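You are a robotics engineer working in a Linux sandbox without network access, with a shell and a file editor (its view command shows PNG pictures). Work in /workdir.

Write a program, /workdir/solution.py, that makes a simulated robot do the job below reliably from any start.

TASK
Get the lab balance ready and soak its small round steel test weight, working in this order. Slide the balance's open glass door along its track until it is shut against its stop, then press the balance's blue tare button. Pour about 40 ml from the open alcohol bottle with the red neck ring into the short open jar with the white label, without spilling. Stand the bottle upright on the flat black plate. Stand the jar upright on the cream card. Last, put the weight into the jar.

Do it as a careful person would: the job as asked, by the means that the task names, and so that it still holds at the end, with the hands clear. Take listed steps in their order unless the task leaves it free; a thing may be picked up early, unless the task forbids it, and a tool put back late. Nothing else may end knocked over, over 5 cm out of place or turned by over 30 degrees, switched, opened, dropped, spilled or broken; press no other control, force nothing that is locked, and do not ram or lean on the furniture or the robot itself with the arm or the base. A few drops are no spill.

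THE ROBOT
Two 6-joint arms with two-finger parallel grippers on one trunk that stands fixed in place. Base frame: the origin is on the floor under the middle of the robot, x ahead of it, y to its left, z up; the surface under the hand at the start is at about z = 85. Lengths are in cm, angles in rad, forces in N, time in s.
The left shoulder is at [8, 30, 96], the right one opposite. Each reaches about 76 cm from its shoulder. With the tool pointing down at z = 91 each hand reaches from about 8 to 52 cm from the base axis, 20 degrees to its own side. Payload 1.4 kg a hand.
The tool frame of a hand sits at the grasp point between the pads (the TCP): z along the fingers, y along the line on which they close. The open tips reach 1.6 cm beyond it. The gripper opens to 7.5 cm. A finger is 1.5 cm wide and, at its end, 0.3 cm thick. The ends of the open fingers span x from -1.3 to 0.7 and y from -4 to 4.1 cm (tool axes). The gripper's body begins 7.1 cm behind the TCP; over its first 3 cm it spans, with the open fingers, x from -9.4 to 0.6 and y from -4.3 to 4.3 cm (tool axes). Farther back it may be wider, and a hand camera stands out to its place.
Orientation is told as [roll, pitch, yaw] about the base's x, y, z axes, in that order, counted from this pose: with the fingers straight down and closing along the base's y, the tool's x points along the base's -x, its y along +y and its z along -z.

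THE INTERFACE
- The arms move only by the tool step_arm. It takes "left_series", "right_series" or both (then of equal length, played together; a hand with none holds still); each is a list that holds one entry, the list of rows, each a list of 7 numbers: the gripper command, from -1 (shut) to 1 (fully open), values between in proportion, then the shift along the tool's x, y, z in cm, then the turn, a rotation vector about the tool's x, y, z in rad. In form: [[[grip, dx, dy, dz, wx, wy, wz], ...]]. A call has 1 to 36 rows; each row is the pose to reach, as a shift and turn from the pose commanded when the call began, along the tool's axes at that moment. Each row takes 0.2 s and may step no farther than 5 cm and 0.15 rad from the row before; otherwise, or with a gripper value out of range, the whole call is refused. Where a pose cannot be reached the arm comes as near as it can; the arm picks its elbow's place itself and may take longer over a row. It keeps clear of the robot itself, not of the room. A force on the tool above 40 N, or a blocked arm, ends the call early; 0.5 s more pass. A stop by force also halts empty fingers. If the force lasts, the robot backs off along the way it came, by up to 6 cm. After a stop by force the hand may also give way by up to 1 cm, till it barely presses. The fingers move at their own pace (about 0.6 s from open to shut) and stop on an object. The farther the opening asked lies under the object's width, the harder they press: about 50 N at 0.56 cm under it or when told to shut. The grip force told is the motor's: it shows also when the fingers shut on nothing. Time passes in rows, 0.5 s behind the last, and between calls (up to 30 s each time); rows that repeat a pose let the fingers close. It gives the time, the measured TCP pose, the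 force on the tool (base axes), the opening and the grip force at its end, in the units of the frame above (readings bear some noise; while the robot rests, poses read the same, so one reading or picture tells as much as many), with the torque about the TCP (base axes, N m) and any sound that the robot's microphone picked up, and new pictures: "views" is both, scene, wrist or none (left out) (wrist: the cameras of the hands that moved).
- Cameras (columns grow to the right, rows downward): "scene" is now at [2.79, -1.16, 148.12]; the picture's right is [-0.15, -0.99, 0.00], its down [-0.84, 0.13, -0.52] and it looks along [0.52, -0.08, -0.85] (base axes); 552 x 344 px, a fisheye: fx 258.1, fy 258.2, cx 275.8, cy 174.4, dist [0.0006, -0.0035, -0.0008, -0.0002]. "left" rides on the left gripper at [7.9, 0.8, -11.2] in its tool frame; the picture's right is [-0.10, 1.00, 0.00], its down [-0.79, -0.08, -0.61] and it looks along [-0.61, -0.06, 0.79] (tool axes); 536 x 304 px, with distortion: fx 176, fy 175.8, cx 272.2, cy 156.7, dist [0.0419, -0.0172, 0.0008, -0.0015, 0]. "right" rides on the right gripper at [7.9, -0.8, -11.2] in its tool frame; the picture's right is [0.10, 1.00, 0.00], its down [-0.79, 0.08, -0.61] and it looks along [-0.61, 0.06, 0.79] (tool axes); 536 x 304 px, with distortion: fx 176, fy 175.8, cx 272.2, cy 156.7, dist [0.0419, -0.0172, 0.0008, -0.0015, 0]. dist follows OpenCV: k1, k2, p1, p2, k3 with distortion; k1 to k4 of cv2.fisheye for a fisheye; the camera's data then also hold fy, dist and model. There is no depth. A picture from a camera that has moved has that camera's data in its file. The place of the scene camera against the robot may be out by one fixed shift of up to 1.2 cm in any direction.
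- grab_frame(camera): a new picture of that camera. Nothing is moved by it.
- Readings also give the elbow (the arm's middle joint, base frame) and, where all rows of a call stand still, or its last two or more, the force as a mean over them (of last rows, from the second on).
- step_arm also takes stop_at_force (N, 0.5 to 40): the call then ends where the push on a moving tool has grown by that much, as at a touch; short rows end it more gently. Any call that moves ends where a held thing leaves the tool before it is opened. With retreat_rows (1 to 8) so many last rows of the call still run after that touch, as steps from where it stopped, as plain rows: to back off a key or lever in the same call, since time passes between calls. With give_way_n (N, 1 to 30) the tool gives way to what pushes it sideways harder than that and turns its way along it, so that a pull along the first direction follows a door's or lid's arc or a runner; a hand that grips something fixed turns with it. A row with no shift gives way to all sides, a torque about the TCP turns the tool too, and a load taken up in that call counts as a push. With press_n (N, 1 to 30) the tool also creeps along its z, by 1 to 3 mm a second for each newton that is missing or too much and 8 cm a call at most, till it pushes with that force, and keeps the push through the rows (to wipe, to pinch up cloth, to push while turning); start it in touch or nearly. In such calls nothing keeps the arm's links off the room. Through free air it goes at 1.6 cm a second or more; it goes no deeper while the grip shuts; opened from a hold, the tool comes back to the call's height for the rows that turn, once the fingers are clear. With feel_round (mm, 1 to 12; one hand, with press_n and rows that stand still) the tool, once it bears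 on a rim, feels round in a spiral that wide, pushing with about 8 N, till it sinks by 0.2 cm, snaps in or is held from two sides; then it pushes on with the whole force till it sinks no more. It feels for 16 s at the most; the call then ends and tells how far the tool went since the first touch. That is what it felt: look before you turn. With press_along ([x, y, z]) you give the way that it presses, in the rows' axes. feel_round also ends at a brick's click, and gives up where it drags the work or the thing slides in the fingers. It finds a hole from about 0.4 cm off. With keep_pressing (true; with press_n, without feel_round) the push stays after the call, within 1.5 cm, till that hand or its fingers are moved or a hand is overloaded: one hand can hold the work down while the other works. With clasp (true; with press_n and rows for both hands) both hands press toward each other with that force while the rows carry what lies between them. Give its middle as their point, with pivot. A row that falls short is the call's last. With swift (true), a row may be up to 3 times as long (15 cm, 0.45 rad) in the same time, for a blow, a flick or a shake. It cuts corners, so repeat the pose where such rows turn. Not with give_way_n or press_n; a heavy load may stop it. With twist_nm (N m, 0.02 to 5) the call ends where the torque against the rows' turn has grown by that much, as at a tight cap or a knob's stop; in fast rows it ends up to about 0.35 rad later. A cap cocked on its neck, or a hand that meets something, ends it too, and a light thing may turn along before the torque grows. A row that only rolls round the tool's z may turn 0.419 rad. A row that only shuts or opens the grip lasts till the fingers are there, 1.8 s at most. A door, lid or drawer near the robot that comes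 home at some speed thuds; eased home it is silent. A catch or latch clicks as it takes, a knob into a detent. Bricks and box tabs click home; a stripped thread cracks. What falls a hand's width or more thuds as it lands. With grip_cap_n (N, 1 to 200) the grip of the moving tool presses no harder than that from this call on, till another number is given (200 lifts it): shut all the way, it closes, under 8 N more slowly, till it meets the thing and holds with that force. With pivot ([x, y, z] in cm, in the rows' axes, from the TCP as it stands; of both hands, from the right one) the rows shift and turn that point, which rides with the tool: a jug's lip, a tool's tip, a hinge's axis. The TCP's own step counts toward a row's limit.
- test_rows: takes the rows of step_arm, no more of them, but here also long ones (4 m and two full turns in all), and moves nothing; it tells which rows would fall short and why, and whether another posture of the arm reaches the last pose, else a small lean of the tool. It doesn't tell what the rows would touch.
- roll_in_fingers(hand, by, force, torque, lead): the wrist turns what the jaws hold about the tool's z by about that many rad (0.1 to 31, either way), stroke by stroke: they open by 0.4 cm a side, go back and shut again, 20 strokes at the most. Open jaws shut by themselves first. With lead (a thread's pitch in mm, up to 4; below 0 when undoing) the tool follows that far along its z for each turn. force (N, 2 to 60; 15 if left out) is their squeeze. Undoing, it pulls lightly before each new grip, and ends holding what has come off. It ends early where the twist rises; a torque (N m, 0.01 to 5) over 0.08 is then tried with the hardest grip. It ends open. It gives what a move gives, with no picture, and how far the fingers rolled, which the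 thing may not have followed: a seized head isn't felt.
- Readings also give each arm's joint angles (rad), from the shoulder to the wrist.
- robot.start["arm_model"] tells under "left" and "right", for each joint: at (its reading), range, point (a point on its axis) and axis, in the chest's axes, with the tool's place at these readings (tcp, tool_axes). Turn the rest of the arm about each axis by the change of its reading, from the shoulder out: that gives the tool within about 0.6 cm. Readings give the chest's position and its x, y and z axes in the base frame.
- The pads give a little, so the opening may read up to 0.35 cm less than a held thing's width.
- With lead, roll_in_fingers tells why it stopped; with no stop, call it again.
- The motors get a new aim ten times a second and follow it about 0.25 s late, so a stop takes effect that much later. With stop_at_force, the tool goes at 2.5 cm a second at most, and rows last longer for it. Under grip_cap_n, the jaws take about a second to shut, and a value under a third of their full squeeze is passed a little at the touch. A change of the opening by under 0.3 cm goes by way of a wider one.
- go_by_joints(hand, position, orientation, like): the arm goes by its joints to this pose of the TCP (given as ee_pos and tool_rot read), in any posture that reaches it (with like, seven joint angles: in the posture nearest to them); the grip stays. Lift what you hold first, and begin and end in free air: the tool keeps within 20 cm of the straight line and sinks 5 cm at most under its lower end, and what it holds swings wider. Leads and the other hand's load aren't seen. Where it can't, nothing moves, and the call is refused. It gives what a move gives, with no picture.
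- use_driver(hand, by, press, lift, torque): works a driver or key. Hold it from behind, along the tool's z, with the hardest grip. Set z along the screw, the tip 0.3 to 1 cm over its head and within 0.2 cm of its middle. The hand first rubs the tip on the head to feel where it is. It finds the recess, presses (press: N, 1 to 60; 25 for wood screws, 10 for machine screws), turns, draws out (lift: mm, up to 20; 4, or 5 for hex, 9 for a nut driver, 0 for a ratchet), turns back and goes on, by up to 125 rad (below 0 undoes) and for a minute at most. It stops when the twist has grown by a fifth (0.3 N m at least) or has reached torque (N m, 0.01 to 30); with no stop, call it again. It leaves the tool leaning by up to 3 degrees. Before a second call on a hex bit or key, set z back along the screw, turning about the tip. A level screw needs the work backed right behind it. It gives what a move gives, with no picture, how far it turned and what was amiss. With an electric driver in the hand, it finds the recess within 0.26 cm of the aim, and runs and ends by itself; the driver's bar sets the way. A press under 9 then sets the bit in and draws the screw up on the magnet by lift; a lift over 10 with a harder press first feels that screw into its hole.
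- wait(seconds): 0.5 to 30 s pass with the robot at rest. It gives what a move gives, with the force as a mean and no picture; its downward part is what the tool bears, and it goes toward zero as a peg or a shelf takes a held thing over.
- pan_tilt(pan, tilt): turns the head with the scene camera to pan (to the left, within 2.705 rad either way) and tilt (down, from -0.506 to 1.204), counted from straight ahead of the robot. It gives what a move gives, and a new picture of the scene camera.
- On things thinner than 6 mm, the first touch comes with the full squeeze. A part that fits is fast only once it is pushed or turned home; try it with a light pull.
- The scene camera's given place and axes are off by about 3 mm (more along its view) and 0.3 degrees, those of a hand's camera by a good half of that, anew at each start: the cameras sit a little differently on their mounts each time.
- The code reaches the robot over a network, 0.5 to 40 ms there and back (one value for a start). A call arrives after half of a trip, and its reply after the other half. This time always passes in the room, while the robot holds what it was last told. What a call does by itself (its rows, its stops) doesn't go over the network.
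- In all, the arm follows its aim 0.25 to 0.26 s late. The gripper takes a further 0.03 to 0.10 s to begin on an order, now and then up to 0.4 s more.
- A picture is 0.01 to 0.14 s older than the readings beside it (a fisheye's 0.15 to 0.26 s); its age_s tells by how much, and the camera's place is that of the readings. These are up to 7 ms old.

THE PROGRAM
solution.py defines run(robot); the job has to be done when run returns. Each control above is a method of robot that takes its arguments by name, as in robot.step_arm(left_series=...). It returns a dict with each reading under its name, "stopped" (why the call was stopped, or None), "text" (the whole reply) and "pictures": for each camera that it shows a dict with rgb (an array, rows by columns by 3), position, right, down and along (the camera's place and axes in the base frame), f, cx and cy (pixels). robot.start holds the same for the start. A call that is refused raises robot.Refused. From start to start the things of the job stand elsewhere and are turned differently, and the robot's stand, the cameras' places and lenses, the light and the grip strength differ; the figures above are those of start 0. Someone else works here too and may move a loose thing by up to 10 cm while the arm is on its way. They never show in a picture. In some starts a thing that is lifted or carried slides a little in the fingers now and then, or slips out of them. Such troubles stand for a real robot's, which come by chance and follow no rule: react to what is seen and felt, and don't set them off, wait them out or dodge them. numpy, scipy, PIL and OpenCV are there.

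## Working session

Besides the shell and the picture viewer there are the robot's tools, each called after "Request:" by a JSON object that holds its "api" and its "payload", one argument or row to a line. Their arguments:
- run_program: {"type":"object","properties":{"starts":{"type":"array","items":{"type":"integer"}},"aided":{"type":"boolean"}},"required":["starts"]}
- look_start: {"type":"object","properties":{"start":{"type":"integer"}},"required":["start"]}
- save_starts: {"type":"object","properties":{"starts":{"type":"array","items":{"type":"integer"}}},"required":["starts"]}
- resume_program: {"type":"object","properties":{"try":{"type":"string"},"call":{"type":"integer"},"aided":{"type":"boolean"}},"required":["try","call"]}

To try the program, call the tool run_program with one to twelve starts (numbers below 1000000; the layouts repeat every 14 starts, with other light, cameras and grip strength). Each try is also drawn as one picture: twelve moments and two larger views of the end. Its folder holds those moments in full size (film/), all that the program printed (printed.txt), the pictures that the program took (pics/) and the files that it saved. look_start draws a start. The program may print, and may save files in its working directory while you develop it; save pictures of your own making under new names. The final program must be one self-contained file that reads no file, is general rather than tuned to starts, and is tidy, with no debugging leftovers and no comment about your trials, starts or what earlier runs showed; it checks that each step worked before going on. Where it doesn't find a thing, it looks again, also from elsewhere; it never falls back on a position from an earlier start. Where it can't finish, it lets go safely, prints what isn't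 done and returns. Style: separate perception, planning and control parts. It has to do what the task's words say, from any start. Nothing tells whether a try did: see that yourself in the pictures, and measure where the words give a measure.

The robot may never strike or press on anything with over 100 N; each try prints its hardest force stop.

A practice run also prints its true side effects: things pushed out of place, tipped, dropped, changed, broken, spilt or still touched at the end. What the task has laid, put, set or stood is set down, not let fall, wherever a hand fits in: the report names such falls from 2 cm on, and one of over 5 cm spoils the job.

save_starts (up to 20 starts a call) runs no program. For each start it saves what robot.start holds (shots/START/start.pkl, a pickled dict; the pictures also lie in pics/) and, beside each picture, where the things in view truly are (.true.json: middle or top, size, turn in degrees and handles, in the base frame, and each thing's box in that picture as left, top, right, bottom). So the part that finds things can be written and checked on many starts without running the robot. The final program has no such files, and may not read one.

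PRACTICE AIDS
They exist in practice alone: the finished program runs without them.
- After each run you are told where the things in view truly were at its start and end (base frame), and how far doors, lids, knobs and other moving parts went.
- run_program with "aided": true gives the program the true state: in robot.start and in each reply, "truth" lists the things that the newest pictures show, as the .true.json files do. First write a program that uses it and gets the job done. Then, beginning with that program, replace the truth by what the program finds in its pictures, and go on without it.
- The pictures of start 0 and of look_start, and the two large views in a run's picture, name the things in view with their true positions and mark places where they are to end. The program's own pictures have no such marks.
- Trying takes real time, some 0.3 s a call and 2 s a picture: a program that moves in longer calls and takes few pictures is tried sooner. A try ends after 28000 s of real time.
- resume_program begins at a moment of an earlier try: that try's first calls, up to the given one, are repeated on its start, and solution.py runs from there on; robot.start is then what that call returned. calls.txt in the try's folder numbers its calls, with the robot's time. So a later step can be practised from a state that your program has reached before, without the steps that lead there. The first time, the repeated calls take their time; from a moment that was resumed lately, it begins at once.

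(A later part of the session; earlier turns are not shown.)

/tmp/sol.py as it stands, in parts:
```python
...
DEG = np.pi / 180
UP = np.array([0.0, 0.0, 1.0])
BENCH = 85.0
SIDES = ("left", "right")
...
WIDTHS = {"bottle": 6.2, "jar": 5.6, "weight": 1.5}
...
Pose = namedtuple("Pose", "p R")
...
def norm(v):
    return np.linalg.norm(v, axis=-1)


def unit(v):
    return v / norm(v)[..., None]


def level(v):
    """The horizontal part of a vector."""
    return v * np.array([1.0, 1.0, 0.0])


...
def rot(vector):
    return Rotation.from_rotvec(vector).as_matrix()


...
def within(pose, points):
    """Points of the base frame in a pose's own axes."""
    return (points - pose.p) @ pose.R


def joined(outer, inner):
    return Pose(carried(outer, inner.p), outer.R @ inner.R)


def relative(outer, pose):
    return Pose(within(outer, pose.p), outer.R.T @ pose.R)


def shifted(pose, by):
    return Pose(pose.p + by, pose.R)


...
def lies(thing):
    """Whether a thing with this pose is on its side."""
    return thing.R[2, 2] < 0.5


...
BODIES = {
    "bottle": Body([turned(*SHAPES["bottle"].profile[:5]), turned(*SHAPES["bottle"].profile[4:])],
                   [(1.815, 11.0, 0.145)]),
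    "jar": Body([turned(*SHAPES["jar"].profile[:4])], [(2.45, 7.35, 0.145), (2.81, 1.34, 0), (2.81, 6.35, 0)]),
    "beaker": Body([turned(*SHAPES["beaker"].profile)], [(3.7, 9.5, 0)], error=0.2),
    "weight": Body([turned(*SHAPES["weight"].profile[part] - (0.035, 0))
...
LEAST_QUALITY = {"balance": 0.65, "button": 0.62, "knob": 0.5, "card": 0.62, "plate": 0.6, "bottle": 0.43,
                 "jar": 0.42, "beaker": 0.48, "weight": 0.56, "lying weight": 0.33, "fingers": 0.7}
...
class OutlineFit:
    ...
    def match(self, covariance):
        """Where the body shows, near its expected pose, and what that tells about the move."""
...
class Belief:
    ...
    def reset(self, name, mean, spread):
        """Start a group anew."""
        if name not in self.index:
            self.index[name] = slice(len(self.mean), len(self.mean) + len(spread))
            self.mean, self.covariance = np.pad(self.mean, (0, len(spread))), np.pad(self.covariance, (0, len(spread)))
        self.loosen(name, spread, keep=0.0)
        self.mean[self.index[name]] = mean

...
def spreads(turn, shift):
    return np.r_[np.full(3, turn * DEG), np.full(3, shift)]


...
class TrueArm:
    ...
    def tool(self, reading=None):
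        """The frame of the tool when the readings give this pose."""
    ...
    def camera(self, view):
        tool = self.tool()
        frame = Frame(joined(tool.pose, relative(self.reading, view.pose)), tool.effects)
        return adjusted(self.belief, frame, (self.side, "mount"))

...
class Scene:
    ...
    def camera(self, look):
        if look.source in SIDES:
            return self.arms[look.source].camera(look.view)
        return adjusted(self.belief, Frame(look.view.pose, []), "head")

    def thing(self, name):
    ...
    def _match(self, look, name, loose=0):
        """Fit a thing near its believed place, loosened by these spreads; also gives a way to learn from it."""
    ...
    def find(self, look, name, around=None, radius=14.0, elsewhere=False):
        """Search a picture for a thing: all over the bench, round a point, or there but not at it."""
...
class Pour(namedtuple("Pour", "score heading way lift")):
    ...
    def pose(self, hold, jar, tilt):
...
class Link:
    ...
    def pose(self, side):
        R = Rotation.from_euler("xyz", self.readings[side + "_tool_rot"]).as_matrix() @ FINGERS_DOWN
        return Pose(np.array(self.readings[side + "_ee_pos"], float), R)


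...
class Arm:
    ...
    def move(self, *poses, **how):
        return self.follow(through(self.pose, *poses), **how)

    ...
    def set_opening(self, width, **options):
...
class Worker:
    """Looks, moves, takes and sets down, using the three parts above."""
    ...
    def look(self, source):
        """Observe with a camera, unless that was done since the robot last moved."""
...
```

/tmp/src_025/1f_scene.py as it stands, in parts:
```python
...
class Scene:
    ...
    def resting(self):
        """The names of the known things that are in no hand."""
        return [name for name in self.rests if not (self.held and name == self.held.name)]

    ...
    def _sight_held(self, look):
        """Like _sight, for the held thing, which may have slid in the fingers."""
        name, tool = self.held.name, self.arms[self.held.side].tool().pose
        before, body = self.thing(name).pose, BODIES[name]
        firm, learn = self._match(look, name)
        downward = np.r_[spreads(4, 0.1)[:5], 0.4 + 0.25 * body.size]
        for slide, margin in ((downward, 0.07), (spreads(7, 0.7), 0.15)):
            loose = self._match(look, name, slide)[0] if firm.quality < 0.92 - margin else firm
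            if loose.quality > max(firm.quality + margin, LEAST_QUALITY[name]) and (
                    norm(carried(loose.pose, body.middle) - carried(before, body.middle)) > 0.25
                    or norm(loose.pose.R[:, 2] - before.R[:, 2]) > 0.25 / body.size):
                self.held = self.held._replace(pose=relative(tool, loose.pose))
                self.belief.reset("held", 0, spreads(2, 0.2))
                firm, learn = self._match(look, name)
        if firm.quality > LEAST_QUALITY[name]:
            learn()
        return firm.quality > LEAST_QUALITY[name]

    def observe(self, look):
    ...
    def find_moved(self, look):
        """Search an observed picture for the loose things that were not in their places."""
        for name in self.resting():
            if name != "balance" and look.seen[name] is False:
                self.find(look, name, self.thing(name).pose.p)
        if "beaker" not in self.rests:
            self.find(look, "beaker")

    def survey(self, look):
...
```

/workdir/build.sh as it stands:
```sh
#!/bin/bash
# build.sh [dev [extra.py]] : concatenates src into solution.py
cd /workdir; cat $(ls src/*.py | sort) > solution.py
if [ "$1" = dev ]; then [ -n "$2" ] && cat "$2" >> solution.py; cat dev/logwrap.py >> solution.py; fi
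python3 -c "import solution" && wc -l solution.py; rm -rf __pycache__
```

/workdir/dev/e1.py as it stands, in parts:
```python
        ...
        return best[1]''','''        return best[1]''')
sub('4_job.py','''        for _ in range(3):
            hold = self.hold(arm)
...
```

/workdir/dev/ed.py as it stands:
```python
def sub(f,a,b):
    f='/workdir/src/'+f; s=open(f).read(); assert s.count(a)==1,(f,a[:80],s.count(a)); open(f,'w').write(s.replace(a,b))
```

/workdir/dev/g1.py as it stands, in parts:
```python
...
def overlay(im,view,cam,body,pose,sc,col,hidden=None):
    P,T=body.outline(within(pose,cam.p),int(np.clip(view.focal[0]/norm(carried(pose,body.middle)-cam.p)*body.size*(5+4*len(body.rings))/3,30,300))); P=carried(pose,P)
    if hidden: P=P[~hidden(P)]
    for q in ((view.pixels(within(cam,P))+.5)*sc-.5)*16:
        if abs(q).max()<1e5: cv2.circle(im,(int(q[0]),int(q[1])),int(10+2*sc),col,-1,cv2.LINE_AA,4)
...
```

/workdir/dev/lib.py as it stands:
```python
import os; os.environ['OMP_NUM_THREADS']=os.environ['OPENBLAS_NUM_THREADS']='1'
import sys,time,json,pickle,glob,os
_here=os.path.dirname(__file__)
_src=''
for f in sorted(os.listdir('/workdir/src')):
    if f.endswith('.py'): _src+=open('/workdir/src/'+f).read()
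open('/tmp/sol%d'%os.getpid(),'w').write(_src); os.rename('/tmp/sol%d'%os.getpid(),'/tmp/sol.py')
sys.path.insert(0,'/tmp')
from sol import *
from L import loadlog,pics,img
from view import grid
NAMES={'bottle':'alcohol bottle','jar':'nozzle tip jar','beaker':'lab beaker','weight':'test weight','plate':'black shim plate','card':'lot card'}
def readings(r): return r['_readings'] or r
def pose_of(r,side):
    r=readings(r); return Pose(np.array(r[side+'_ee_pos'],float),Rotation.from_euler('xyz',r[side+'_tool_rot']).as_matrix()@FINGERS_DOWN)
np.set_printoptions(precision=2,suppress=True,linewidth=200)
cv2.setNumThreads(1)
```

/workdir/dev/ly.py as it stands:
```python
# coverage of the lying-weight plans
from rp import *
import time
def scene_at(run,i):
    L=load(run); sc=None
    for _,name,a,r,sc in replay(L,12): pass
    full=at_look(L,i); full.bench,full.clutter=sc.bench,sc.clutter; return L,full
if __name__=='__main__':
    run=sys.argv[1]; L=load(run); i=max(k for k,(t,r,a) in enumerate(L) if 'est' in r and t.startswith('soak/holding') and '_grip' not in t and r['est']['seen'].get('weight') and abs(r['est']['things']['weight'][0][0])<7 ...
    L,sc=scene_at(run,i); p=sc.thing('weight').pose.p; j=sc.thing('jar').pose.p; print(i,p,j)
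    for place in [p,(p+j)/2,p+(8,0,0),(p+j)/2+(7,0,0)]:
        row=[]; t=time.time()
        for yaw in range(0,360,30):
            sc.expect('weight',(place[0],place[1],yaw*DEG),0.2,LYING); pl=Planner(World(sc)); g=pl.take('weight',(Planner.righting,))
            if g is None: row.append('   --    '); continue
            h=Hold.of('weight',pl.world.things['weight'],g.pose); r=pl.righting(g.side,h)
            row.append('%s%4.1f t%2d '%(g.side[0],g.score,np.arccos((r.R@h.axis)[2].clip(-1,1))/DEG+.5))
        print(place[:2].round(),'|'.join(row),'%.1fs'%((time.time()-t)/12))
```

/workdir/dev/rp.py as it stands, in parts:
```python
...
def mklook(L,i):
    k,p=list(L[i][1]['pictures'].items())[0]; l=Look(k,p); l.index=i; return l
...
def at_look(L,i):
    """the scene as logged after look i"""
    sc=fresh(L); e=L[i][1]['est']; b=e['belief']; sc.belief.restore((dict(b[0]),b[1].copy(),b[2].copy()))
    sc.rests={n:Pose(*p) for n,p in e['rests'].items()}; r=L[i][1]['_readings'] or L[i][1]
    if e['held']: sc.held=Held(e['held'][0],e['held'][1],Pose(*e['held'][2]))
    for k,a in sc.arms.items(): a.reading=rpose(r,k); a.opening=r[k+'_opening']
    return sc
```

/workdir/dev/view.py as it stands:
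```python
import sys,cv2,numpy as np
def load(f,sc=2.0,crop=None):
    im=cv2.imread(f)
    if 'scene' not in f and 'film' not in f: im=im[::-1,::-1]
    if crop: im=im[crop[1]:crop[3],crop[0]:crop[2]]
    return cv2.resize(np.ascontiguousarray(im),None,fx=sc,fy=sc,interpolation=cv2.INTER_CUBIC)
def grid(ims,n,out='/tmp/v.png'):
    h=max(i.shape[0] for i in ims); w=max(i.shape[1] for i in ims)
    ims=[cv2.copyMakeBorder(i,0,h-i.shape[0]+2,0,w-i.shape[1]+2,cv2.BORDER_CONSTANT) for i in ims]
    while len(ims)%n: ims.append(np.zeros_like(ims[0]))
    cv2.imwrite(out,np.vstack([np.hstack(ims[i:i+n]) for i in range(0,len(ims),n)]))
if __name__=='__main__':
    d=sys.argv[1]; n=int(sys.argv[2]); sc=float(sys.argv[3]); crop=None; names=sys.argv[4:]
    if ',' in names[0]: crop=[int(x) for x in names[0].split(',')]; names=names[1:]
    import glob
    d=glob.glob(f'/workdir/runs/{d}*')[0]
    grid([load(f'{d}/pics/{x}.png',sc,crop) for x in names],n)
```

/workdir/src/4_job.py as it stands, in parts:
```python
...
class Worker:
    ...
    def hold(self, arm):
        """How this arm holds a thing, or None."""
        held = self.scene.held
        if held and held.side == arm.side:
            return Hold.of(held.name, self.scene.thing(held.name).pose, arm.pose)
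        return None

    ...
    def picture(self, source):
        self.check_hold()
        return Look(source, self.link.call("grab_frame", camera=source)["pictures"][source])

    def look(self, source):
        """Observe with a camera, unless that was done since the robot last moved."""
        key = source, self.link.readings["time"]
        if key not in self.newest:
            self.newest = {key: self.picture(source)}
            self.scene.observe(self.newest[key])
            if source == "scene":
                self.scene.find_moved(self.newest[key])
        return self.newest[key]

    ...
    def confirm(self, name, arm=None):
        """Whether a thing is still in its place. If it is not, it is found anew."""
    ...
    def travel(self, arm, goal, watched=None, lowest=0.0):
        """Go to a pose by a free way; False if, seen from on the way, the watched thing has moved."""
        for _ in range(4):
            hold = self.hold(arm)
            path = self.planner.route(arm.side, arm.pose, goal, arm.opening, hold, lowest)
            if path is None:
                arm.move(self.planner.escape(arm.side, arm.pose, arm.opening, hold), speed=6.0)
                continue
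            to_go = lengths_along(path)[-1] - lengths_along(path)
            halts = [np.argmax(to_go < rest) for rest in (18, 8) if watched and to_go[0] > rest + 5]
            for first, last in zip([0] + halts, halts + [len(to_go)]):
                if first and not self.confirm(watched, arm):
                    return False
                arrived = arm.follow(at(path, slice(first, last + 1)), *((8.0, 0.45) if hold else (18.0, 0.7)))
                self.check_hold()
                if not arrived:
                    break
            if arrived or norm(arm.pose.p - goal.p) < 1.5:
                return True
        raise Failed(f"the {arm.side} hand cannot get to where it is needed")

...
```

```bash
cd /workdir/dev; export MALLOC_TRIM_THRESHOLD_=1000000000 MALLOC_MMAP_THRESHOLD_=1000000000
cat > s5.py <<'E'
from rp import *
L=load('028_start103'); base=at_look(L,83).held
for i in (85,91,99,104,118):
    sc=at_look(L,i); look=mklook(L,i); tool=sc.arms['right'].tool().pose; out=[]
    for d in (0,1.5,3,4.5):
        for sp in (np.r_[spreads(4,.1)[:5],.4+.25*BODIES['bottle'].size],spreads(7,.7)):
            p=joined(tool,base.pose); sc.held=base._replace(pose=relative(tool,shifted(p,-d*UP))); sc.belief.reset('held',0,spreads(.5,.1))
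            m=sc._match(look,'bottle',sp)[0]; out.append('%.2f/%.2f z%.1f t%.0f'%(m.quality,m.shown,m.pose.p[2]-BENCH,np.arccos(m.pose.R[2,2])/DEG))
    print(i,' | '.join(out))
print(BODIES['bottle'].size,BODIES['jar'].size)
E
python3 s5.py
```

```text
85 0.38/0.32 z7.8 t4 | 0.32/0.72 z3.9 t1 | 0.36/0.80 z0.5 t2 | 0.30/0.83 z1.8 t3 | 0.35/0.81 z0.5 t2 | 0.36/0.83 z0.7 t1 | 0.36/0.81 z0.5 t2 | 0.33/0.78 z0.2 t1
91 0.37/0.32 z7.0 t3 | 0.30/0.72 z4.1 t3 | 0.34/0.81 z0.5 t4 | 0.25/0.81 z1.7 t3 | 0.33/0.80 z0.3 t4 | 0.32/0.81 z0.6 t3 | 0.35/0.82 z0.5 t4 | 0.34/0.82 z0.6 t3
99 0.38/0.34 z6.9 t3 | 0.34/0.72 z4.1 t3 | 0.34/0.81 z0.5 t3 | 0.24/0.83 z1.8 t4 | 0.36/0.81 z0.5 t4 | 0.35/0.81 z0.6 t4 | 0.35/0.81 z0.5 t3 | 0.32/0.80 z0.1 t3
104 0.23/0.83 z1.7 t4 | 0.29/0.77 z3.5 t5 | 0.36/0.80 z0.3 t4 | 0.32/0.79 z1.9 t5 | 0.36/0.80 z0.3 t4 | 0.34/0.81 z0.1 t5 | 0.36/0.80 z0.3 t4 | 0.38/0.80 z0.2 t5
118 0.24/0.83 z1.4 t8 | 0.34/0.70 z3.8 t7 | 0.36/0.81 z0.4 t8 | 0.36/0.84 z0.7 t8 | 0.36/0.81 z0.4 t8 | 0.37/0.82 z0.6 t8 | 0.36/0.81 z0.4 t8 | 0.36/0.81 z0.4 t8
6.938472454366307 4.382921400162226
```

```bash
cd /workdir/dev; export MALLOC_TRIM_THRESHOLD_=1000000000 MALLOC_MMAP_THRESHOLD_=1000000000
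cat > s5.py <<'E'
from rp import *
L=load('028_start103'); base=at_look(L,83).held; ims=[]
for i in (85,99,118):
    sc=at_look(L,i); look=mklook(L,i); tool=sc.arms['right'].tool().pose; out=[]
    for d,t in product((1.5,3,4.5),range(-40,41,8)):
        p=shifted(joined(tool,base.pose),-d*UP); T=rot(tool.R[:,1]*t*DEG); p=Pose(tool.p+T@(p.p-tool.p),T@p.R)
        sc.held=base._replace(pose=relative(tool,p)); sc.belief.reset('held',0,spreads(.5,.1))
        m=sc._match(look,'bottle',spreads(5,.8))[0]; out.append((m.quality,m.shown,d,t,m.pose))
    out.sort(key=lambda o:-o[0])
    for q,s,d,t,p in out[:4]: print(i,'%.2f/%.2f start %.1f %d z%.1f t%.0f'%(q,s,d,t,p.p[2]-BENCH,np.arccos(p.R[2,2])/DEG),within(tool,p.p).round(1),within(tool,joined(tool,base.pose).p).round(1))
    im=big(look.view,1.6); overlay(im,look.view,sc.camera(look).pose,BODIES['bottle'],out[0][4],1.6,(0,255,0)); ims.append(np.ascontiguousarray(im[::-1,::-1][:,220:640]))
cv2.imwrite('/tmp/v.png',np.hstack(ims))
E
python3 s5.py
```

```text
85 0.48/0.74 start 4.5 -8 z-2.3 t9 [12.  -0.5  6. ] [ 7.  -0.   2.5]
85 0.43/0.93 start 1.5 -32 z1.9 t33 [ 7.2 -0.   7.1] [ 7.  -0.   2.5]
85 0.41/0.98 start 4.5 -32 z2.1 t33 [6.4 0.5 8.4] [ 7.  -0.   2.5]
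85 0.40/0.97 start 3.0 -40 z3.1 t40 [5.2 0.5 8.9] [ 7.  -0.   2.5]
99 0.44/0.75 start 4.5 16 z0.2 t13 [11.4 -0.1  0.6] [7.  0.  2.5]
99 0.44/0.77 start 3.0 8 z0.1 t6 [11.2  0.1  1.5] [7.  0.  2.5]
99 0.43/0.76 start 3.0 16 z0.3 t13 [11.3 -0.1  0.6] [7.  0.  2.5]
99 0.42/0.94 start 1.5 -16 z2.1 t21 [7.1 0.2 7. ] [7.  0.  2.5]
118 0.44/0.90 start 3.0 -24 z2.0 t31 [7.7 0.1 6.3] [ 7.  -0.   2.5]
118 0.40/0.78 start 4.5 8 z-0.0 t1 [10.8  0.8  2.1] [ 7.  -0.   2.5]
118 0.39/0.97 start 4.5 -40 z4.2 t48 [4.7 0.3 9.6] [ 7.  -0.   2.5]
118 0.39/0.96 start 1.5 -40 z4.0 t47 [4.9 0.2 9.3] [ 7.  -0.   2.5]
```

View /tmp/v.png

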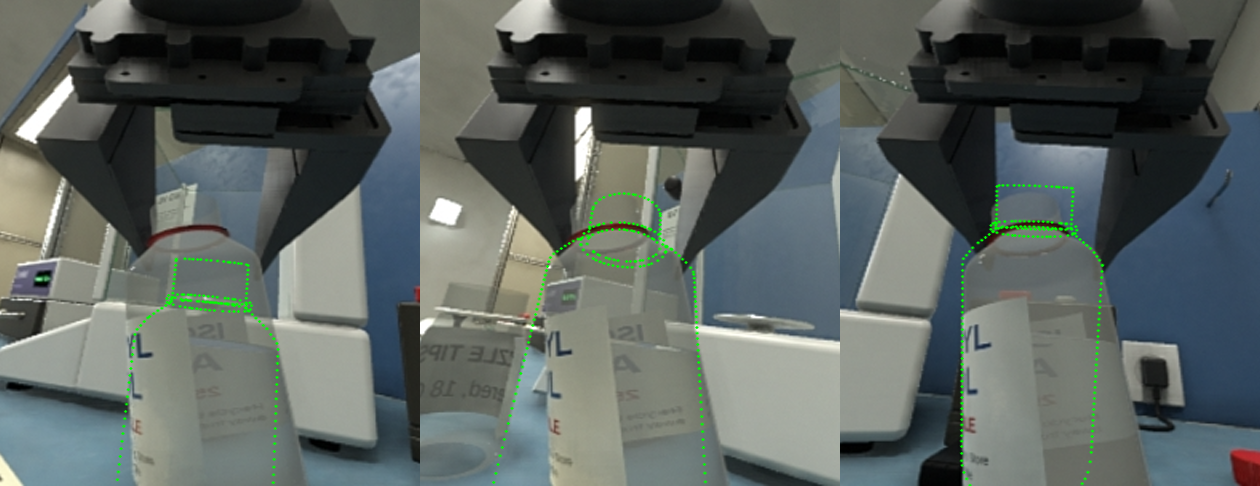

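```bash
cd /workdir/dev; export MALLOC_TRIM_THRESHOLD_=1000000000 MALLOC_MMAP_THRESHOLD_=1000000000
cat > s5.py <<'E'
from rp import *
L=load('028_start103'); base=at_look(L,83).held; ims=[]
for i in (85,99,118):
    sc=at_look(L,i); look=mklook(L,i); tool=sc.arms['right'].tool().pose; out=[]
    for d,t,u in product((2.5,3.5),range(-10,31,10),(-20,-10,0,10,20)):
        p=shifted(joined(tool,base.pose),-d*UP); T=rot(unit(level(tool.R[:,2]))*u*DEG)@rot(tool.R[:,1]*t*DEG); p=Pose(tool.p+T@(p.p-tool.p),T@p.R)
        sc.held=base._replace(pose=relative(tool,p)); sc.belief.reset('held',0,spreads(.5,.1))
        m=sc._match(look,'bottle',spreads(5,.7))[0]; out.append((m.quality,m.shown,d,t,u,m.pose))
    out.sort(key=lambda o:-o[0])
    for q,s,d,t,u,p in out[:4]: print(i,'%.2f/%.2f start %.1f %d %d z%.1f t%.0f'%(q,s,d,t,u,p.p[2]-BENCH,np.arccos(p.R[2,2])/DEG),within(tool,p.p).round(1),within(tool,joined(tool,base.pose).p).round(1))
    im=big(look.view,1.6); overlay(im,look.view,sc.camera(look).pose,BODIES['bottle'],out[0][5],1.6,(0,255,0)); ims.append(np.ascontiguousarray(im[::-1,::-1][:,220:640]))
cv2.imwrite('/tmp/v.png',np.hstack(ims))
E
python3 s5.py
```

```text
85 0.62/0.81 start 3.5 10 -10 z0.7 t14 [10.2 -1.6  2.5] [ 7.  -0.   2.5]
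85 0.62/0.82 start 2.5 10 -10 z0.8 t14 [10.1 -1.6  2.7] [ 7.  -0.   2.5]
85 0.57/0.82 start 2.5 0 -10 z0.7 t12 [ 9.7 -1.4  3.9] [ 7.  -0.   2.5]
85 0.57/0.82 start 3.5 0 -10 z0.7 t12 [ 9.7 -1.4  3.9] [ 7.  -0.   2.5]
99 0.62/0.80 start 3.5 10 -10 z0.6 t15 [10.4 -1.5  2.1] [7.  0.  2.5]
99 0.61/0.80 start 2.5 10 -10 z0.7 t15 [10.3 -1.5  2.2] [7.  0.  2.5]
99 0.57/0.81 start 3.5 0 -10 z0.7 t13 [ 9.8 -1.4  3.6] [7.  0.  2.5]
99 0.53/0.82 start 2.5 0 -10 z0.8 t13 [ 9.7 -1.3  3.8] [7.  0.  2.5]
118 0.78/0.79 start 3.5 10 -10 z0.3 t11 [10.4 -1.6  2.1] [ 7.  -0.   2.5]
118 0.78/0.80 start 2.5 10 -10 z0.3 t11 [10.4 -1.6  2.1] [ 7.  -0.   2.5]
118 0.60/0.80 start 2.5 0 -10 z0.4 t11 [10.2 -1.4  2.9] [ 7.  -0.   2.5]
118 0.60/0.78 start 2.5 20 -10 z0.4 t11 [10.6 -1.4  1.1] [ 7.  -0.   2.5]
```

View /tmp/v.png

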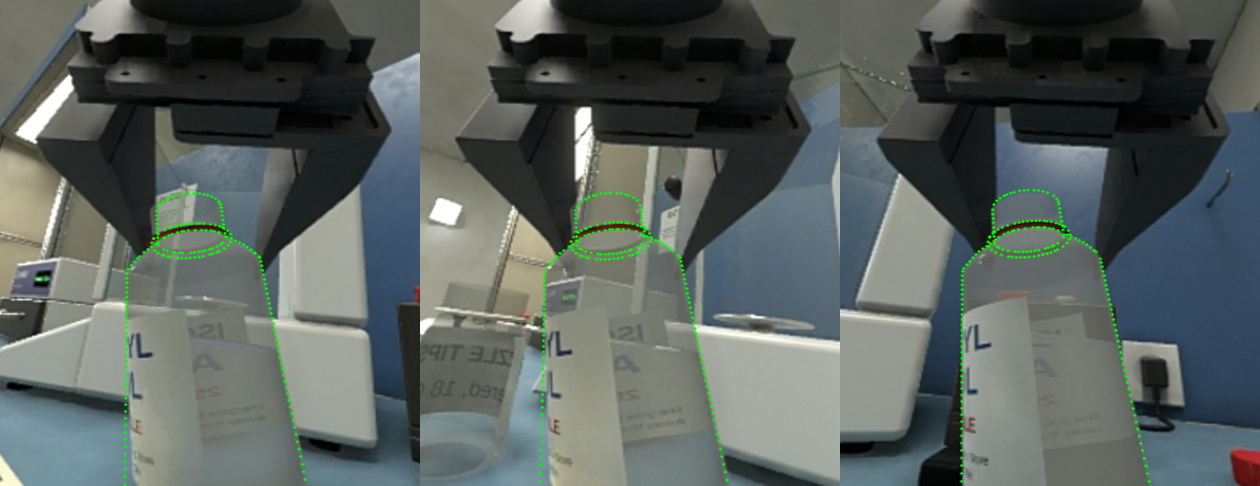

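```bash
cd /workdir/dev; export MALLOC_TRIM_THRESHOLD_=1000000000 MALLOC_MMAP_THRESHOLD_=1000000000
cat > s6.py <<'E'
# short-range re-find in hand pictures where a thing was flagged as not in its place
from ly import *
for run in sys.argv[1:]:
    L=load(run); base=None; out=[]
    for i,(t,r,a) in enumerate(L):
        if 'est' not in r or 'scene' in r['pictures']: continue
        e=r['est']
        for n in ('bottle','jar','weight','plate','card'):
            if e['seen'].get(n) is False and not (e['held'] and e['held'][1]==n) and n in e['rests']:
                if base is None: base=scene_at(run,12 if 'est' in L[12][1] else i)[1]
                sc=at_look(L,i); sc.bench,sc.clutter=base.bench,base.clutter; p=sc.thing(n).pose.p; look=mklook(L,i)
                rng=norm(sc.camera(look).pose.p-p)
                if sc.find(look,n,p,4.0):
                    q=sc.thing(n).pose.p
                    later=[L[k][1]['est']['things'][n][0] for k in range(i+1,len(L)) if 'est' in L[k][1] and 'scene' not in L[k][1]['pictures'] and L[k][1]['est']['seen'].get(n)][:2]
                    out.append('%d %s%s r%d was%.1f now%.1f%s'%(i,n[:3],'*'*('confirm' in t),rng,norm(level(p-later[-1])) if later else -1,norm(level(q-later[-1])) if later else -1,' LIES'*bool(n=='weight' and lies(sc.thing(n).pose))))
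                else: out.append('%s-'%n[0])
    print(run[4:],'; '.join(out),flush=True)
E
(python3 s6.py $(cd ../runs; ls -d 028*) > /tmp/a1.txt &  python3 s6.py $(cd ../runs; ls -d 025* 027* 021*) > /tmp/a2.txt; wait); cat /tmp/a1.txt /tmp/a2.txt
```

```text
start100 
start101 
start102 
start103 j-
start104 135 wei* r21 was0.1 now0.3
start105 
start106 10 bot r48 was2.1 now0.6; 44 bot r47 was1.9 now0.5; 46 bot r46 was1.9 now0.9; 51 bot r45 was1.9 now1.0; 53 bot r45 was1.9 now0.6; 62 bot* r34 was2.0 now0.2; 65 bot* r27 was2.0 now0.3; 68 bot* r20 was2.0 now0.2
start107 
start109 j-
start111 
start98 
start99 
start15 j-
start16 
start17 
start19 
start20 8 jar r52 was0.4 now0.1
start21 
start22 
start23 
start27 w-; w-; w-; w-; w-; w-; w-; w-; w-; w-
start41 131 wei* r19 was5.4 now2.4 LIES
start18 
start25 
start26 
start28 
start37 
start55 j-
start1 
start12 w-
start4 
```

```bash
cd /workdir/dev; export MALLOC_TRIM_THRESHOLD_=1000000000 MALLOC_MMAP_THRESHOLD_=1000000000; python3 - <<'E'
from ed import sub
S='1f_scene.py'; J='4_job.py'
sub(S,'''        for name in self.resting():
            if name != "balance" and look.seen[name] is False:
                self.find(look, name, self.thing(name).pose.p)
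        if "beaker" not in self.rests:
            self.find(look, "beaker")
''','''        by_hand = look.source in SIDES
        for name in self.resting():
            if look.seen[name] is False and (name in ("bottle", "jar") if by_hand else name != "balance"):
                self.find(look, name, self.thing(name).pose.p, 4.0 if by_hand else 14.0)
        if "beaker" not in self.rests and not by_hand:
            self.find(look, "beaker")
''')
sub(J,'''            if source == "scene":
                self.scene.find_moved(self.newest[key])
''','''            self.scene.find_moved(self.newest[key])
''')
sub(S,'''        if firm.quality > LEAST_QUALITY[name]:
            learn()
        return firm.quality > LEAST_QUALITY[name]
''','''        if firm.quality <= LEAST_QUALITY[name] and name != "weight" and self._find_in_hand(look):
            firm, learn = self._match(look, name)
        if firm.quality > LEAST_QUALITY[name]:
            learn()
        return firm.quality > LEAST_QUALITY[name]

    def _find_in_hand(self, look):
        """Search for the held thing where it would be if it had slid far down and swung."""
        held, tool, matches = self.held, self.arms[self.held.side].tool().pose, []
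        pose, pads = joined(tool, held.pose), tool.R[:, 1]
        for drop, pitch, roll in product((0.15, 0.33, 0.5), (-14, 0, 14), (-10, 0, 10)):
            turn = rot((pitch * pads + roll * np.cross(pads, UP)) * DEG)
            foot = pose.p - drop * BODIES[held.name].size * UP
            self.held = held._replace(pose=relative(tool, Pose(tool.p + turn @ (foot - tool.p), turn @ pose.R)))
            matches.append(self._match(look, held.name, spreads(5, 0.6))[0])
        best = max(matches, key=lambda match: match.quality * (match.shown > 0.5))
        found = best.shown > 0.5 and best.quality > LEAST_QUALITY[held.name] + 0.1
        self.held = held._replace(pose=relative(tool, best.pose)) if found else held
        if found:
            self.belief.reset("held", 0, spreads(2, 0.2))
        return found
''')
sub(J,'''        """Go to a pose by a free way; False if, seen from on the way, the watched thing has moved."""''',
'''        """Go to a pose by a free way; False if, seen from on the way, the watched or the held thing has moved."""''')
sub(J,'''                if first and not self.confirm(watched, arm):
                    return False
''','''                if first and (not self.confirm(watched, arm) or (hold and norm(self.hold(arm).foot - hold.foot) > 1)):
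                    return False
''')
E
cd ..; ./build.sh dev; cd dev; head -20 g1.py; cat > s7.py <<'E'
# held-thing search: logged looks where the held bottle/jar was not seen, and false-alarm test on good looks
from rp import *
import time
for run in sys.argv[1:]:
    L=load(run); out=[]; good=0
    for i,(t,r,a) in enumerate(L):
        e=r.get('est')
        if not e or not e['held'] or e['held'][1]=='weight' or e['held'][0] not in r['pictures']: continue
        n=e['held'][1]; ok=e['seen'].get(n); good+=bool(ok)
        if ok and good%9: continue
        sc=at_look(L,i); p=sc.thing(n).pose; t0=time.time(); f=sc._find_in_hand(mklook(L,i)); q=sc.thing(n).pose
        out.append('%d%s%s%s'%(i,n[0],'+' if ok else '!','=%.1f/%.0f'%(norm(q.p-p.p),np.arccos((q.R[:,2]@p.R[:,2]).clip(-1,1))/DEG) if f else '-'))
    print(run[4:],' '.join(out),'%.1fs'%(time.time()-t0),flush=True)
E
(python3 s7.py $(cd ../runs; ls -d 028*) > /tmp/a1.txt &  python3 s7.py $(cd ../runs; ls -d 025* 024* 021*) > /tmp/a2.txt; wait); cat /tmp/a1.txt /tmp/a2.txt
```

```text
2455 solution.py
# camera pose from truth-placed things, each picture on its own -> /tmp/cams.pkl
from lib import *
from v2 import truth_balance
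RUNS=['008_start0']+['009_start%d'%i for i in (1,2,3,4,5,6,7,8,9,11,12,13)]
def ll(run):
    import L as LL
    d=f'/workdir/runs/{run}'
    L=pickle.load(open(d+'/log.pkl','rb')); last=None
    for i,(t,r,a) in enumerate(L):
        if 'left_ee_pos' in r: last=r
        r['_readings']=last if last is not r else None
        for p in (r.get('pictures') or {}).values():
            if p.get('rgb') is None: p['rgb']=cv2.imdecode(p['png'],1)
    return L
def truth_poses(r,b):
    out={}
    for th in r.get('truth',[]):
        for k,n in NAMES.items():
            if th['name']==n and th['tilt']==0 and abs(th['foot_top_z'][0]-85)<.35:
                out[k]=Pose(np.r_[th['centre'][:2],th['foot_top_z'][0]],rot(UP*th['yaw']*DEG))
start100 104b+=0.1/0 143j+=0.2/0 5.3s
start101 126b+=0.0/0 155b+=0.1/1 8.1s
start102 78b+=0.1/0 121j+=0.1/0 6.9s
start103 85b!=3.2/10 91b!- 95b!=3.4/11 99b!=3.3/11 104b!=3.9/16 108b!=3.9/16 112b!=3.8/16 114b!=4.0/16 116b!=3.9/16 118b!=4.0/17 155b+=0.0/1 210j+=0.1/0 5.7s
start104 99b+=0.1/0 142j+=0.5/0 4.9s
start105 92b+=0.1/1 136j+=0.4/0 5.2s
start106 111b+=0.1/0 155j+=0.1/0 4.5s
start107 107b+=0.0/0 135b+=0.0/0 5.4s
start109 96b+=0.0/0 147j+=0.2/0 4.6s
start111 77b+=0.1/1 121j+=0.2/0 4.4s
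start98 96b+=0.1/1 138j+=0.6/0 3.8s
start99 111b+=0.1/1 135b+=0.2/1 5.3s
start15 107b+=0.1/0 152j+=0.0/1 5.4s
start16 95b+=0.0/0 140j+=0.1/0 7.0s
start17 97b+=0.1/1 139j+=0.1/1 5.9s
start19 93b+=0.1/0 137j+=0.1/0 5.9s
start20 93b+=0.2/1 145j+=0.2/0 6.1s
start21 106b+=0.1/0 152j+=0.1/1 6.3s
start22 100b+=0.1/0 145j+=0.1/1 5.9s
start23 99b+=0.1/1 145j+=0.1/0 5.3s
start27 75b+=0.1/0 120j+=0.5/1 6.0s
start41 76b+=0.1/0 115j+=0.2/1 5.4s
start17  5.9s
start23  6.4s
start18 91b+=0.0/0 132j+=0.2/0 5.5s
start25 94b+=0.1/0 123b+=0.0/0 5.9s
start26 103b+=0.1/1 128b+=0.2/0 5.5s
start28 120b+=0.0/1 162j+=0.1/1 4.4s
start37 94b+=0.1/0 140j+- 4.8s
start55 89b+=0.1/0 133j+=0.6/1 4.1s
```

```bash
cd /workdir; cat > dev/x_slide.py <<'E'


_travel = Worker.travel
_SLID = set()
def _tv(self, arm, goal, watched=None, lowest=0.0):
    """lets the bottle and the jar slide once, unknown to the program"""
    hold = self.hold(arm)
    if hold and hold.name != "weight" and hold.name not in _SLID and watched:
        _SLID.add(hold.name)
        z = self.scene.thing(hold.name).pose.p[2] - BENCH
        arm.move(shifted(arm.pose, (0.5 - z) * UP), speed=3.0)
        arm.set_opening(WIDTHS[hold.name] + 0.7)
        arm.move(shifted(arm.pose, (2.6 if hold.name == "bottle" else 2.0) * UP), speed=3.0)
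        arm.set_opening(0)
        print("slid", hold.name, arm.opening)
    return _travel(self, arm, goal, watched, lowest)
Worker.travel = _tv
E
./build.sh dev dev/x_slide.py
```

```text
2472 solution.py
```

Request:
{"api": "run_program", "payload": {
  "starts": [5,8,2],
  "aided": true
}}

```text
start 5: the program ran to its end; ended at 439 s after 240 calls; force stops 0; side effects: shim plate was pushed out of place; picture: runs/029_start5/film.png
truly, at the start (base frame, cm): lab balance side door middle [75.1, -4.1, 104.2], slid to 10.8 (shut 0.0, open 10.8); lab balance tare button middle [67.4, 17.6, 91.1], slid to -0.0 (shut 0.0, open 0.2); alcohol bottle middle [66.3, -16.6, 91.4], turned 157.0 degrees; nozzle tip jar middle [53.7, 11.8, 89.4], turned 158.0 degrees; black shim plate middle [56.2, -20.2, 85.1], turned 154.0 degrees; lot card middle [55.0, 2.0, 85.0], turned -90.0 degrees; test weight middle [49.4, 26.0, 86.8], turned 64.0 degrees; lab beaker middle [61.0, -30.0, 89.7], turned -90.0 degrees; nozzle tip middle [55.0, -48.0, 86.5], turned -90.0 degrees; nozzle tip middle [55.0, -51.0, 86.5], turned -90.0 degrees; sponge middle [66.0, -46.0, 86.6]; curing box cord middle [75.8, 39.4, 85.8]; pre-inked stamp middle [55.0, 65.0, 88.7], turned -90.0 degrees; lid middle [80.0, -30.0, 85.8], turned -90.0 degrees; curing box plug middle [80.8, 35.0, 90.2], turned -90.0 degrees; balance pan middle [78.6, 10.2, 94.3], turned -150.0 degrees
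truly, at the end (base frame, cm): lab balance side door middle [69.7, 5.2, 104.2], slid to 0.0 (shut 0.0, open 10.8); lab balance tare button middle [67.4, 17.6, 91.1], slid to -0.0 (shut 0.0, open 0.2); alcohol bottle middle [51.2, -24.0, 91.7], turned 156.0 degrees; nozzle tip jar middle [54.8, 1.9, 89.4], turned 149.0 degrees; black shim plate middle [50.8, -23.9, 85.1], turned 148.0 degrees; lot card middle [55.0, 1.8, 85.0], turned -90.0 degrees; test weight middle [55.2, 1.8, 87.2], turned 39.0 degrees; nozzle tip middle [55.0, -51.0, 86.5], turned -90.0 degrees; nozzle tip middle [55.0, -48.0, 86.5], turned -90.0 degrees; nozzle tip middle [55.0, -45.0, 86.5], turned -90.0 degrees; nozzle tip middle [55.0, -42.0, 86.5], turned -90.0 degrees; pre-inked stamp middle [55.0, 65.0, 88.7], turned -90.0 degrees
truly, parts that move: lab balance side door slides from 0 (shut) to 108 (open) mm: 108 at the start, -0 to 108 on the way, 0 at the end; lab balance tare button slides from 0 (shut) to 2 (open) mm: -0 at the start, -0 to 2 on the way, -0 at the end; printer power switch turns from 0 (shut) to 90 (open) degrees: 90 at the start, 90 to 90 on the way, 90 at the end; white print button slides from 0 (shut) to 4 (open) mm: -0 at the start, -0 to -0 on the way, -0 at the end; purple start button slides from 0 (shut) to 4 (open) mm: -0 at the start, -0 to -0 on the way, -0 at the end; curing box drawer slides from 0 (shut) to 160 (open) mm: 0 at the start, 0 to 0 on the way, 0 at the end
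slid bottle 3.16
 77   find plate scene True [ 56.23 -20.44  85.  ] [ 50.63 -24.19  85.  ] 0.0 [0.93 1.  ]
139   POUR (True, array([53.67, 11.59, 85.  ])) 1.38 26.07 -28.93 3.3 tilt 81.64
slid jar 4.53
calls 240 pics 84 cpu 103

start 8: the program ran to its end; ended at 440 s after 234 calls; force stops 0; side effects: lot card on the floor; lot card was pushed out of place; picture: runs/029_start8/film.png
truly, at the start (base frame, cm): lab balance side door middle [75.1, 0.9, 104.2], slid to 10.8 (shut 0.0, open 10.8); alcohol bottle middle [65.8, -11.1, 91.4], turned -122.0 degrees; nozzle tip jar middle [53.9, 18.6, 89.4], turned -47.0 degrees; black shim plate middle [50.7, -13.8, 85.1], turned -32.0 degrees; lot card middle [50.1, 7.3, 85.0], turned -157.0 degrees; lab beaker middle [61.0, -25.0, 89.7], turned -90.0 degrees; nozzle tip middle [55.0, -46.0, 86.5], turned -90.0 degrees; sponge middle [66.0, -41.0, 86.6]; curing box cord middle [75.8, 44.4, 85.8]; lid middle [80.0, -25.0, 85.8], turned -90.0 degrees; curing box plug middle [80.8, 40.0, 90.2], turned -90.0 degrees; balance pan middle [78.6, 15.2, 94.3], turned -150.0 degrees; pre-inked stamp middle [55.0, 70.0, 88.7], turned -90.0 degrees; lab balance middle [77.3, 17.5, 100.5], turned -150.0 degrees
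truly, at the end (base frame, cm): lab balance side door middle [69.7, 10.2, 104.2], slid to 0.0 (shut 0.0, open 10.8); lab balance tare button middle [67.4, 22.6, 91.1], slid to -0.0 (shut 0.0, open 0.2); alcohol bottle middle [50.7, -14.0, 91.7], turned -133.0 degrees; nozzle tip jar middle [54.1, 18.4, 89.4], turned -47.0 degrees; black shim plate middle [50.7, -13.8, 85.1], turned -32.0 degrees; lot card middle [34.6, -17.8, 0.0], turned -129.0 degrees; test weight middle [46.8, 38.8, 86.8], turned -62.0 degrees; nozzle tip middle [55.0, -46.0, 86.5], turned -90.0 degrees; nozzle tip middle [55.0, -43.0, 86.5], turned -90.0 degrees; nozzle tip middle [55.0, -40.0, 86.5], turned -90.0 degrees; nozzle tip middle [55.0, -37.0, 86.5], turned -90.0 degrees; pre-inked stamp middle [55.0, 70.0, 88.7], turned -90.0 degrees
truly, parts that move: lab balance side door slides from 0 (shut) to 108 (open) mm: 108 at the start, -0 to 108 on the way, 0 at the end; white print button slides from 0 (shut) to 4 (open) mm: -0 at the start, -0 to -0 on the way, -0 at the end; printer power switch turns from 0 (shut) to 90 (open) degrees: 90 at the start, 90 to 90 on the way, 90 at the end; lab balance tare button slides from 0 (shut) to 2 (open) mm: -0 at the start, -0 to 2 on the way, -0 at the end; purple start button slides from 0 (shut) to 4 (open) mm: -0 at the start, -0 to -0 on the way, -0 at the end; curing box drawer slides from 0 (shut) to 160 (open) mm: 0 at the start, 0 to 0 on the way, 0 at the end
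slid bottle 3.28
148   POUR (True, array([54.38, 18.89, 85.  ])) 2.0 -12.86 -57.86 2.8 tilt 81.7
slid jar 4.62
197   find card scene True [50.17  7.81 85.  ] [45.64  1.41 85.  ] 0.0 [0.92 1.  ]
198 !! stand:2264/_tv/travel None ['heard: thud']
Stopped, as the card cannot be found. Not done: stand the jar on the card; put the weight into the jar; check the result.
calls 234 pics 88 cpu 112

start 2: the program ran to its end; ended at 476 s after 268 calls; force stops 0; side effects: none; picture: runs/029_start2/film.png
truly, at the start (base frame, cm): lab balance side door middle [75.1, -9.1, 104.2], slid to 10.8 (shut 0.0, open 10.8); lab balance tare button middle [67.4, 12.6, 91.1], slid to -0.0 (shut 0.0, open 0.2); alcohol bottle middle [66.1, -24.0, 91.4], turned -95.0 degrees; nozzle tip jar middle [51.5, 14.0, 89.4], turned -101.0 degrees; black shim plate middle [56.1, -25.7, 85.1], turned -171.0 degrees; lot card middle [50.4, -4.1, 85.0], turned 5.0 degrees; test weight middle [53.5, 26.1, 86.8], turned -176.0 degrees; lab beaker middle [61.0, -35.0, 89.7], turned -90.0 degrees; nozzle tip middle [55.0, -50.0, 86.5], turned -90.0 degrees; nozzle tip middle [55.0, -53.0, 86.5], turned -90.0 degrees; nozzle tip middle [55.0, -56.0, 86.5], turned -90.0 degrees; sponge middle [66.0, -51.0, 86.6]; pre-inked stamp middle [55.0, 60.0, 88.7], turned -90.0 degrees; curing box cord middle [75.8, 34.4, 85.8]; curing box plug middle [80.8, 30.0, 90.2], turned -90.0 degrees; lid middle [80.0, -35.0, 85.8], turned -90.0 degrees
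truly, at the end (base frame, cm): lab balance side door middle [69.7, 0.2, 104.2], slid to 0.0 (shut 0.0, open 10.8); lab balance tare button middle [67.4, 12.6, 91.1], slid to -0.0 (shut 0.0, open 0.2); alcohol bottle middle [56.5, -25.8, 91.7], turned -74.0 degrees; nozzle tip jar middle [50.8, -4.5, 89.4], turned -120.0 degrees; black shim plate middle [56.1, -25.7, 85.1], turned -171.0 degrees; lot card middle [50.4, -4.1, 85.0], turned 5.0 degrees; test weight middle [50.7, -4.3, 87.2], turned 151.0 degrees; nozzle tip middle [55.0, -50.0, 86.5], turned -90.0 degrees; nozzle tip middle [55.0, -53.0, 86.5], turned -90.0 degrees; nozzle tip middle [55.0, -47.0, 86.5], turned -90.0 degrees; pre-inked stamp middle [55.0, 60.0, 88.7], turned -90.0 degrees
truly, parts that move: lab balance side door slides from 0 (shut) to 108 (open) mm: 108 at the start, -0 to 108 on the way, 0 at the end; lab balance tare button slides from 0 (shut) to 2 (open) mm: -0 at the start, -0 to 2 on the way, -0 at the end; white print button slides from 0 (shut) to 4 (open) mm: -0 at the start, -0 to -0 on the way, -0 at the end; printer power switch turns from 0 (shut) to 90 (open) degrees: 90 at the start, 90 to 90 on the way, 90 at the end; purple start button slides from 0 (shut) to 4 (open) mm: -0 at the start, -0 to -0 on the way, -0 at the end; curing box drawer slides from 0 (shut) to 160 (open) mm: 0 at the start, 0 to 0 on the way, 0 at the end; curing time dial turns from 0 (shut) to 180 (open) degrees: 0 at the start, 0 to 0 on the way, 0 at the end
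 29 !! shut_door/_push_door:2154 None ['heard: thud']
slid bottle 3.24
149   POUR (True, array([52.03, 14.  , 85.  ])) 1.65 28.67 -26.33 2.8 tilt 81.77
slid jar 4.48
calls 268 pics 91 cpu 119
```

```bash
cd /workdir/dev; export MALLOC_TRIM_THRESHOLD_=1000000000 MALLOC_MMAP_THRESHOLD_=1000000000; cat > s8.py <<'E'
# how far held things moved in the fingers
from lib import *
import glob
for d in sorted(glob.glob('/workdir/runs/02[0158]*')+glob.glob('/workdir/runs/027*')):
    L=pickle.load(open(d+'/log.pkl','rb')); cur=None; out=[]
    for i,(t,r,a) in enumerate(L):
        e=r.get('est')
        if not e: continue
        if not e['held']: cur=None; continue
        side,n,_=e['held']; p=relative(Pose(*e['tools'][side]),Pose(*e['things'][n]))
        if cur is None: cur=p; out.append([n[0],0,0,0])
        m=norm(p.p-cur.p)
        if m>out[-1][1] and 'set_down' not in t: out[-1][1:]=m,np.arccos((p.R[:,2]@cur.R[:,2]).clip(-1,1))/DEG,i
    print(d.split('/')[-1],' '.join('%s%.1f'%(o[0],o[1])+('/%.0f@%d'%tuple(o[2:]) if o[1]>.5 else '') for o in out))
E
python3 s8.py | paste - - | column -t -s$'\t'; awk '$1>=190 && $1<=204' ../runs/029_start8/log.txt | cut -c1-200
```

```text
196 stand:2264/align/confirm L jar!37 car!13 bot+68 pla+88 bal+86 bea+81 | d 0.14 0.1 | tilt 1.7 z 3.07 true 1 err [0.77 0.   3.06] | pla[0.5 0.2] bot[0.4 0.4]
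197 stand:2264/align/confirm S car!17 bot+66 pla+85 bal+91 bea+67 but+92 kno+75 | tilt 1.7 z 3.07 true 1 err [0.75 0.01 3.07] | pla[0.5 0.2] bot[0.4 0.3]
197   find card scene True [50.17  7.81 85.  ] [45.64  1.41 85.  ] 0.0 [0.92 1.  ]
197   align False [5.01 6.3  0.84] [-0.49 -1.59  0.07]
198 !! stand:2264/_tv/travel None ['heard: thud']
202 stand:2264/align/confirm L jar+46 car?12 bot+80 pla+88 bal+85 kno+89 | d 0.16 0.1 | tilt 1.3 z 0.03 true 1 err [0.45 0.17 0.02] | pla[0.5 0.2] bot[0.4 0.3]
203 stand:2264/align/confirm S car?22 bot+65 pla+87 bal+88 bea+67 but+92 kno+76 | tilt 1.3 z 0.03 true 1 err [0.44 0.17 0.03] | pla[0.5 0.1] bot[0.4 0.3]
203   find card scene False [45.64  1.42 85.  ]   [0.22 0.52]bash: column: command not found
```

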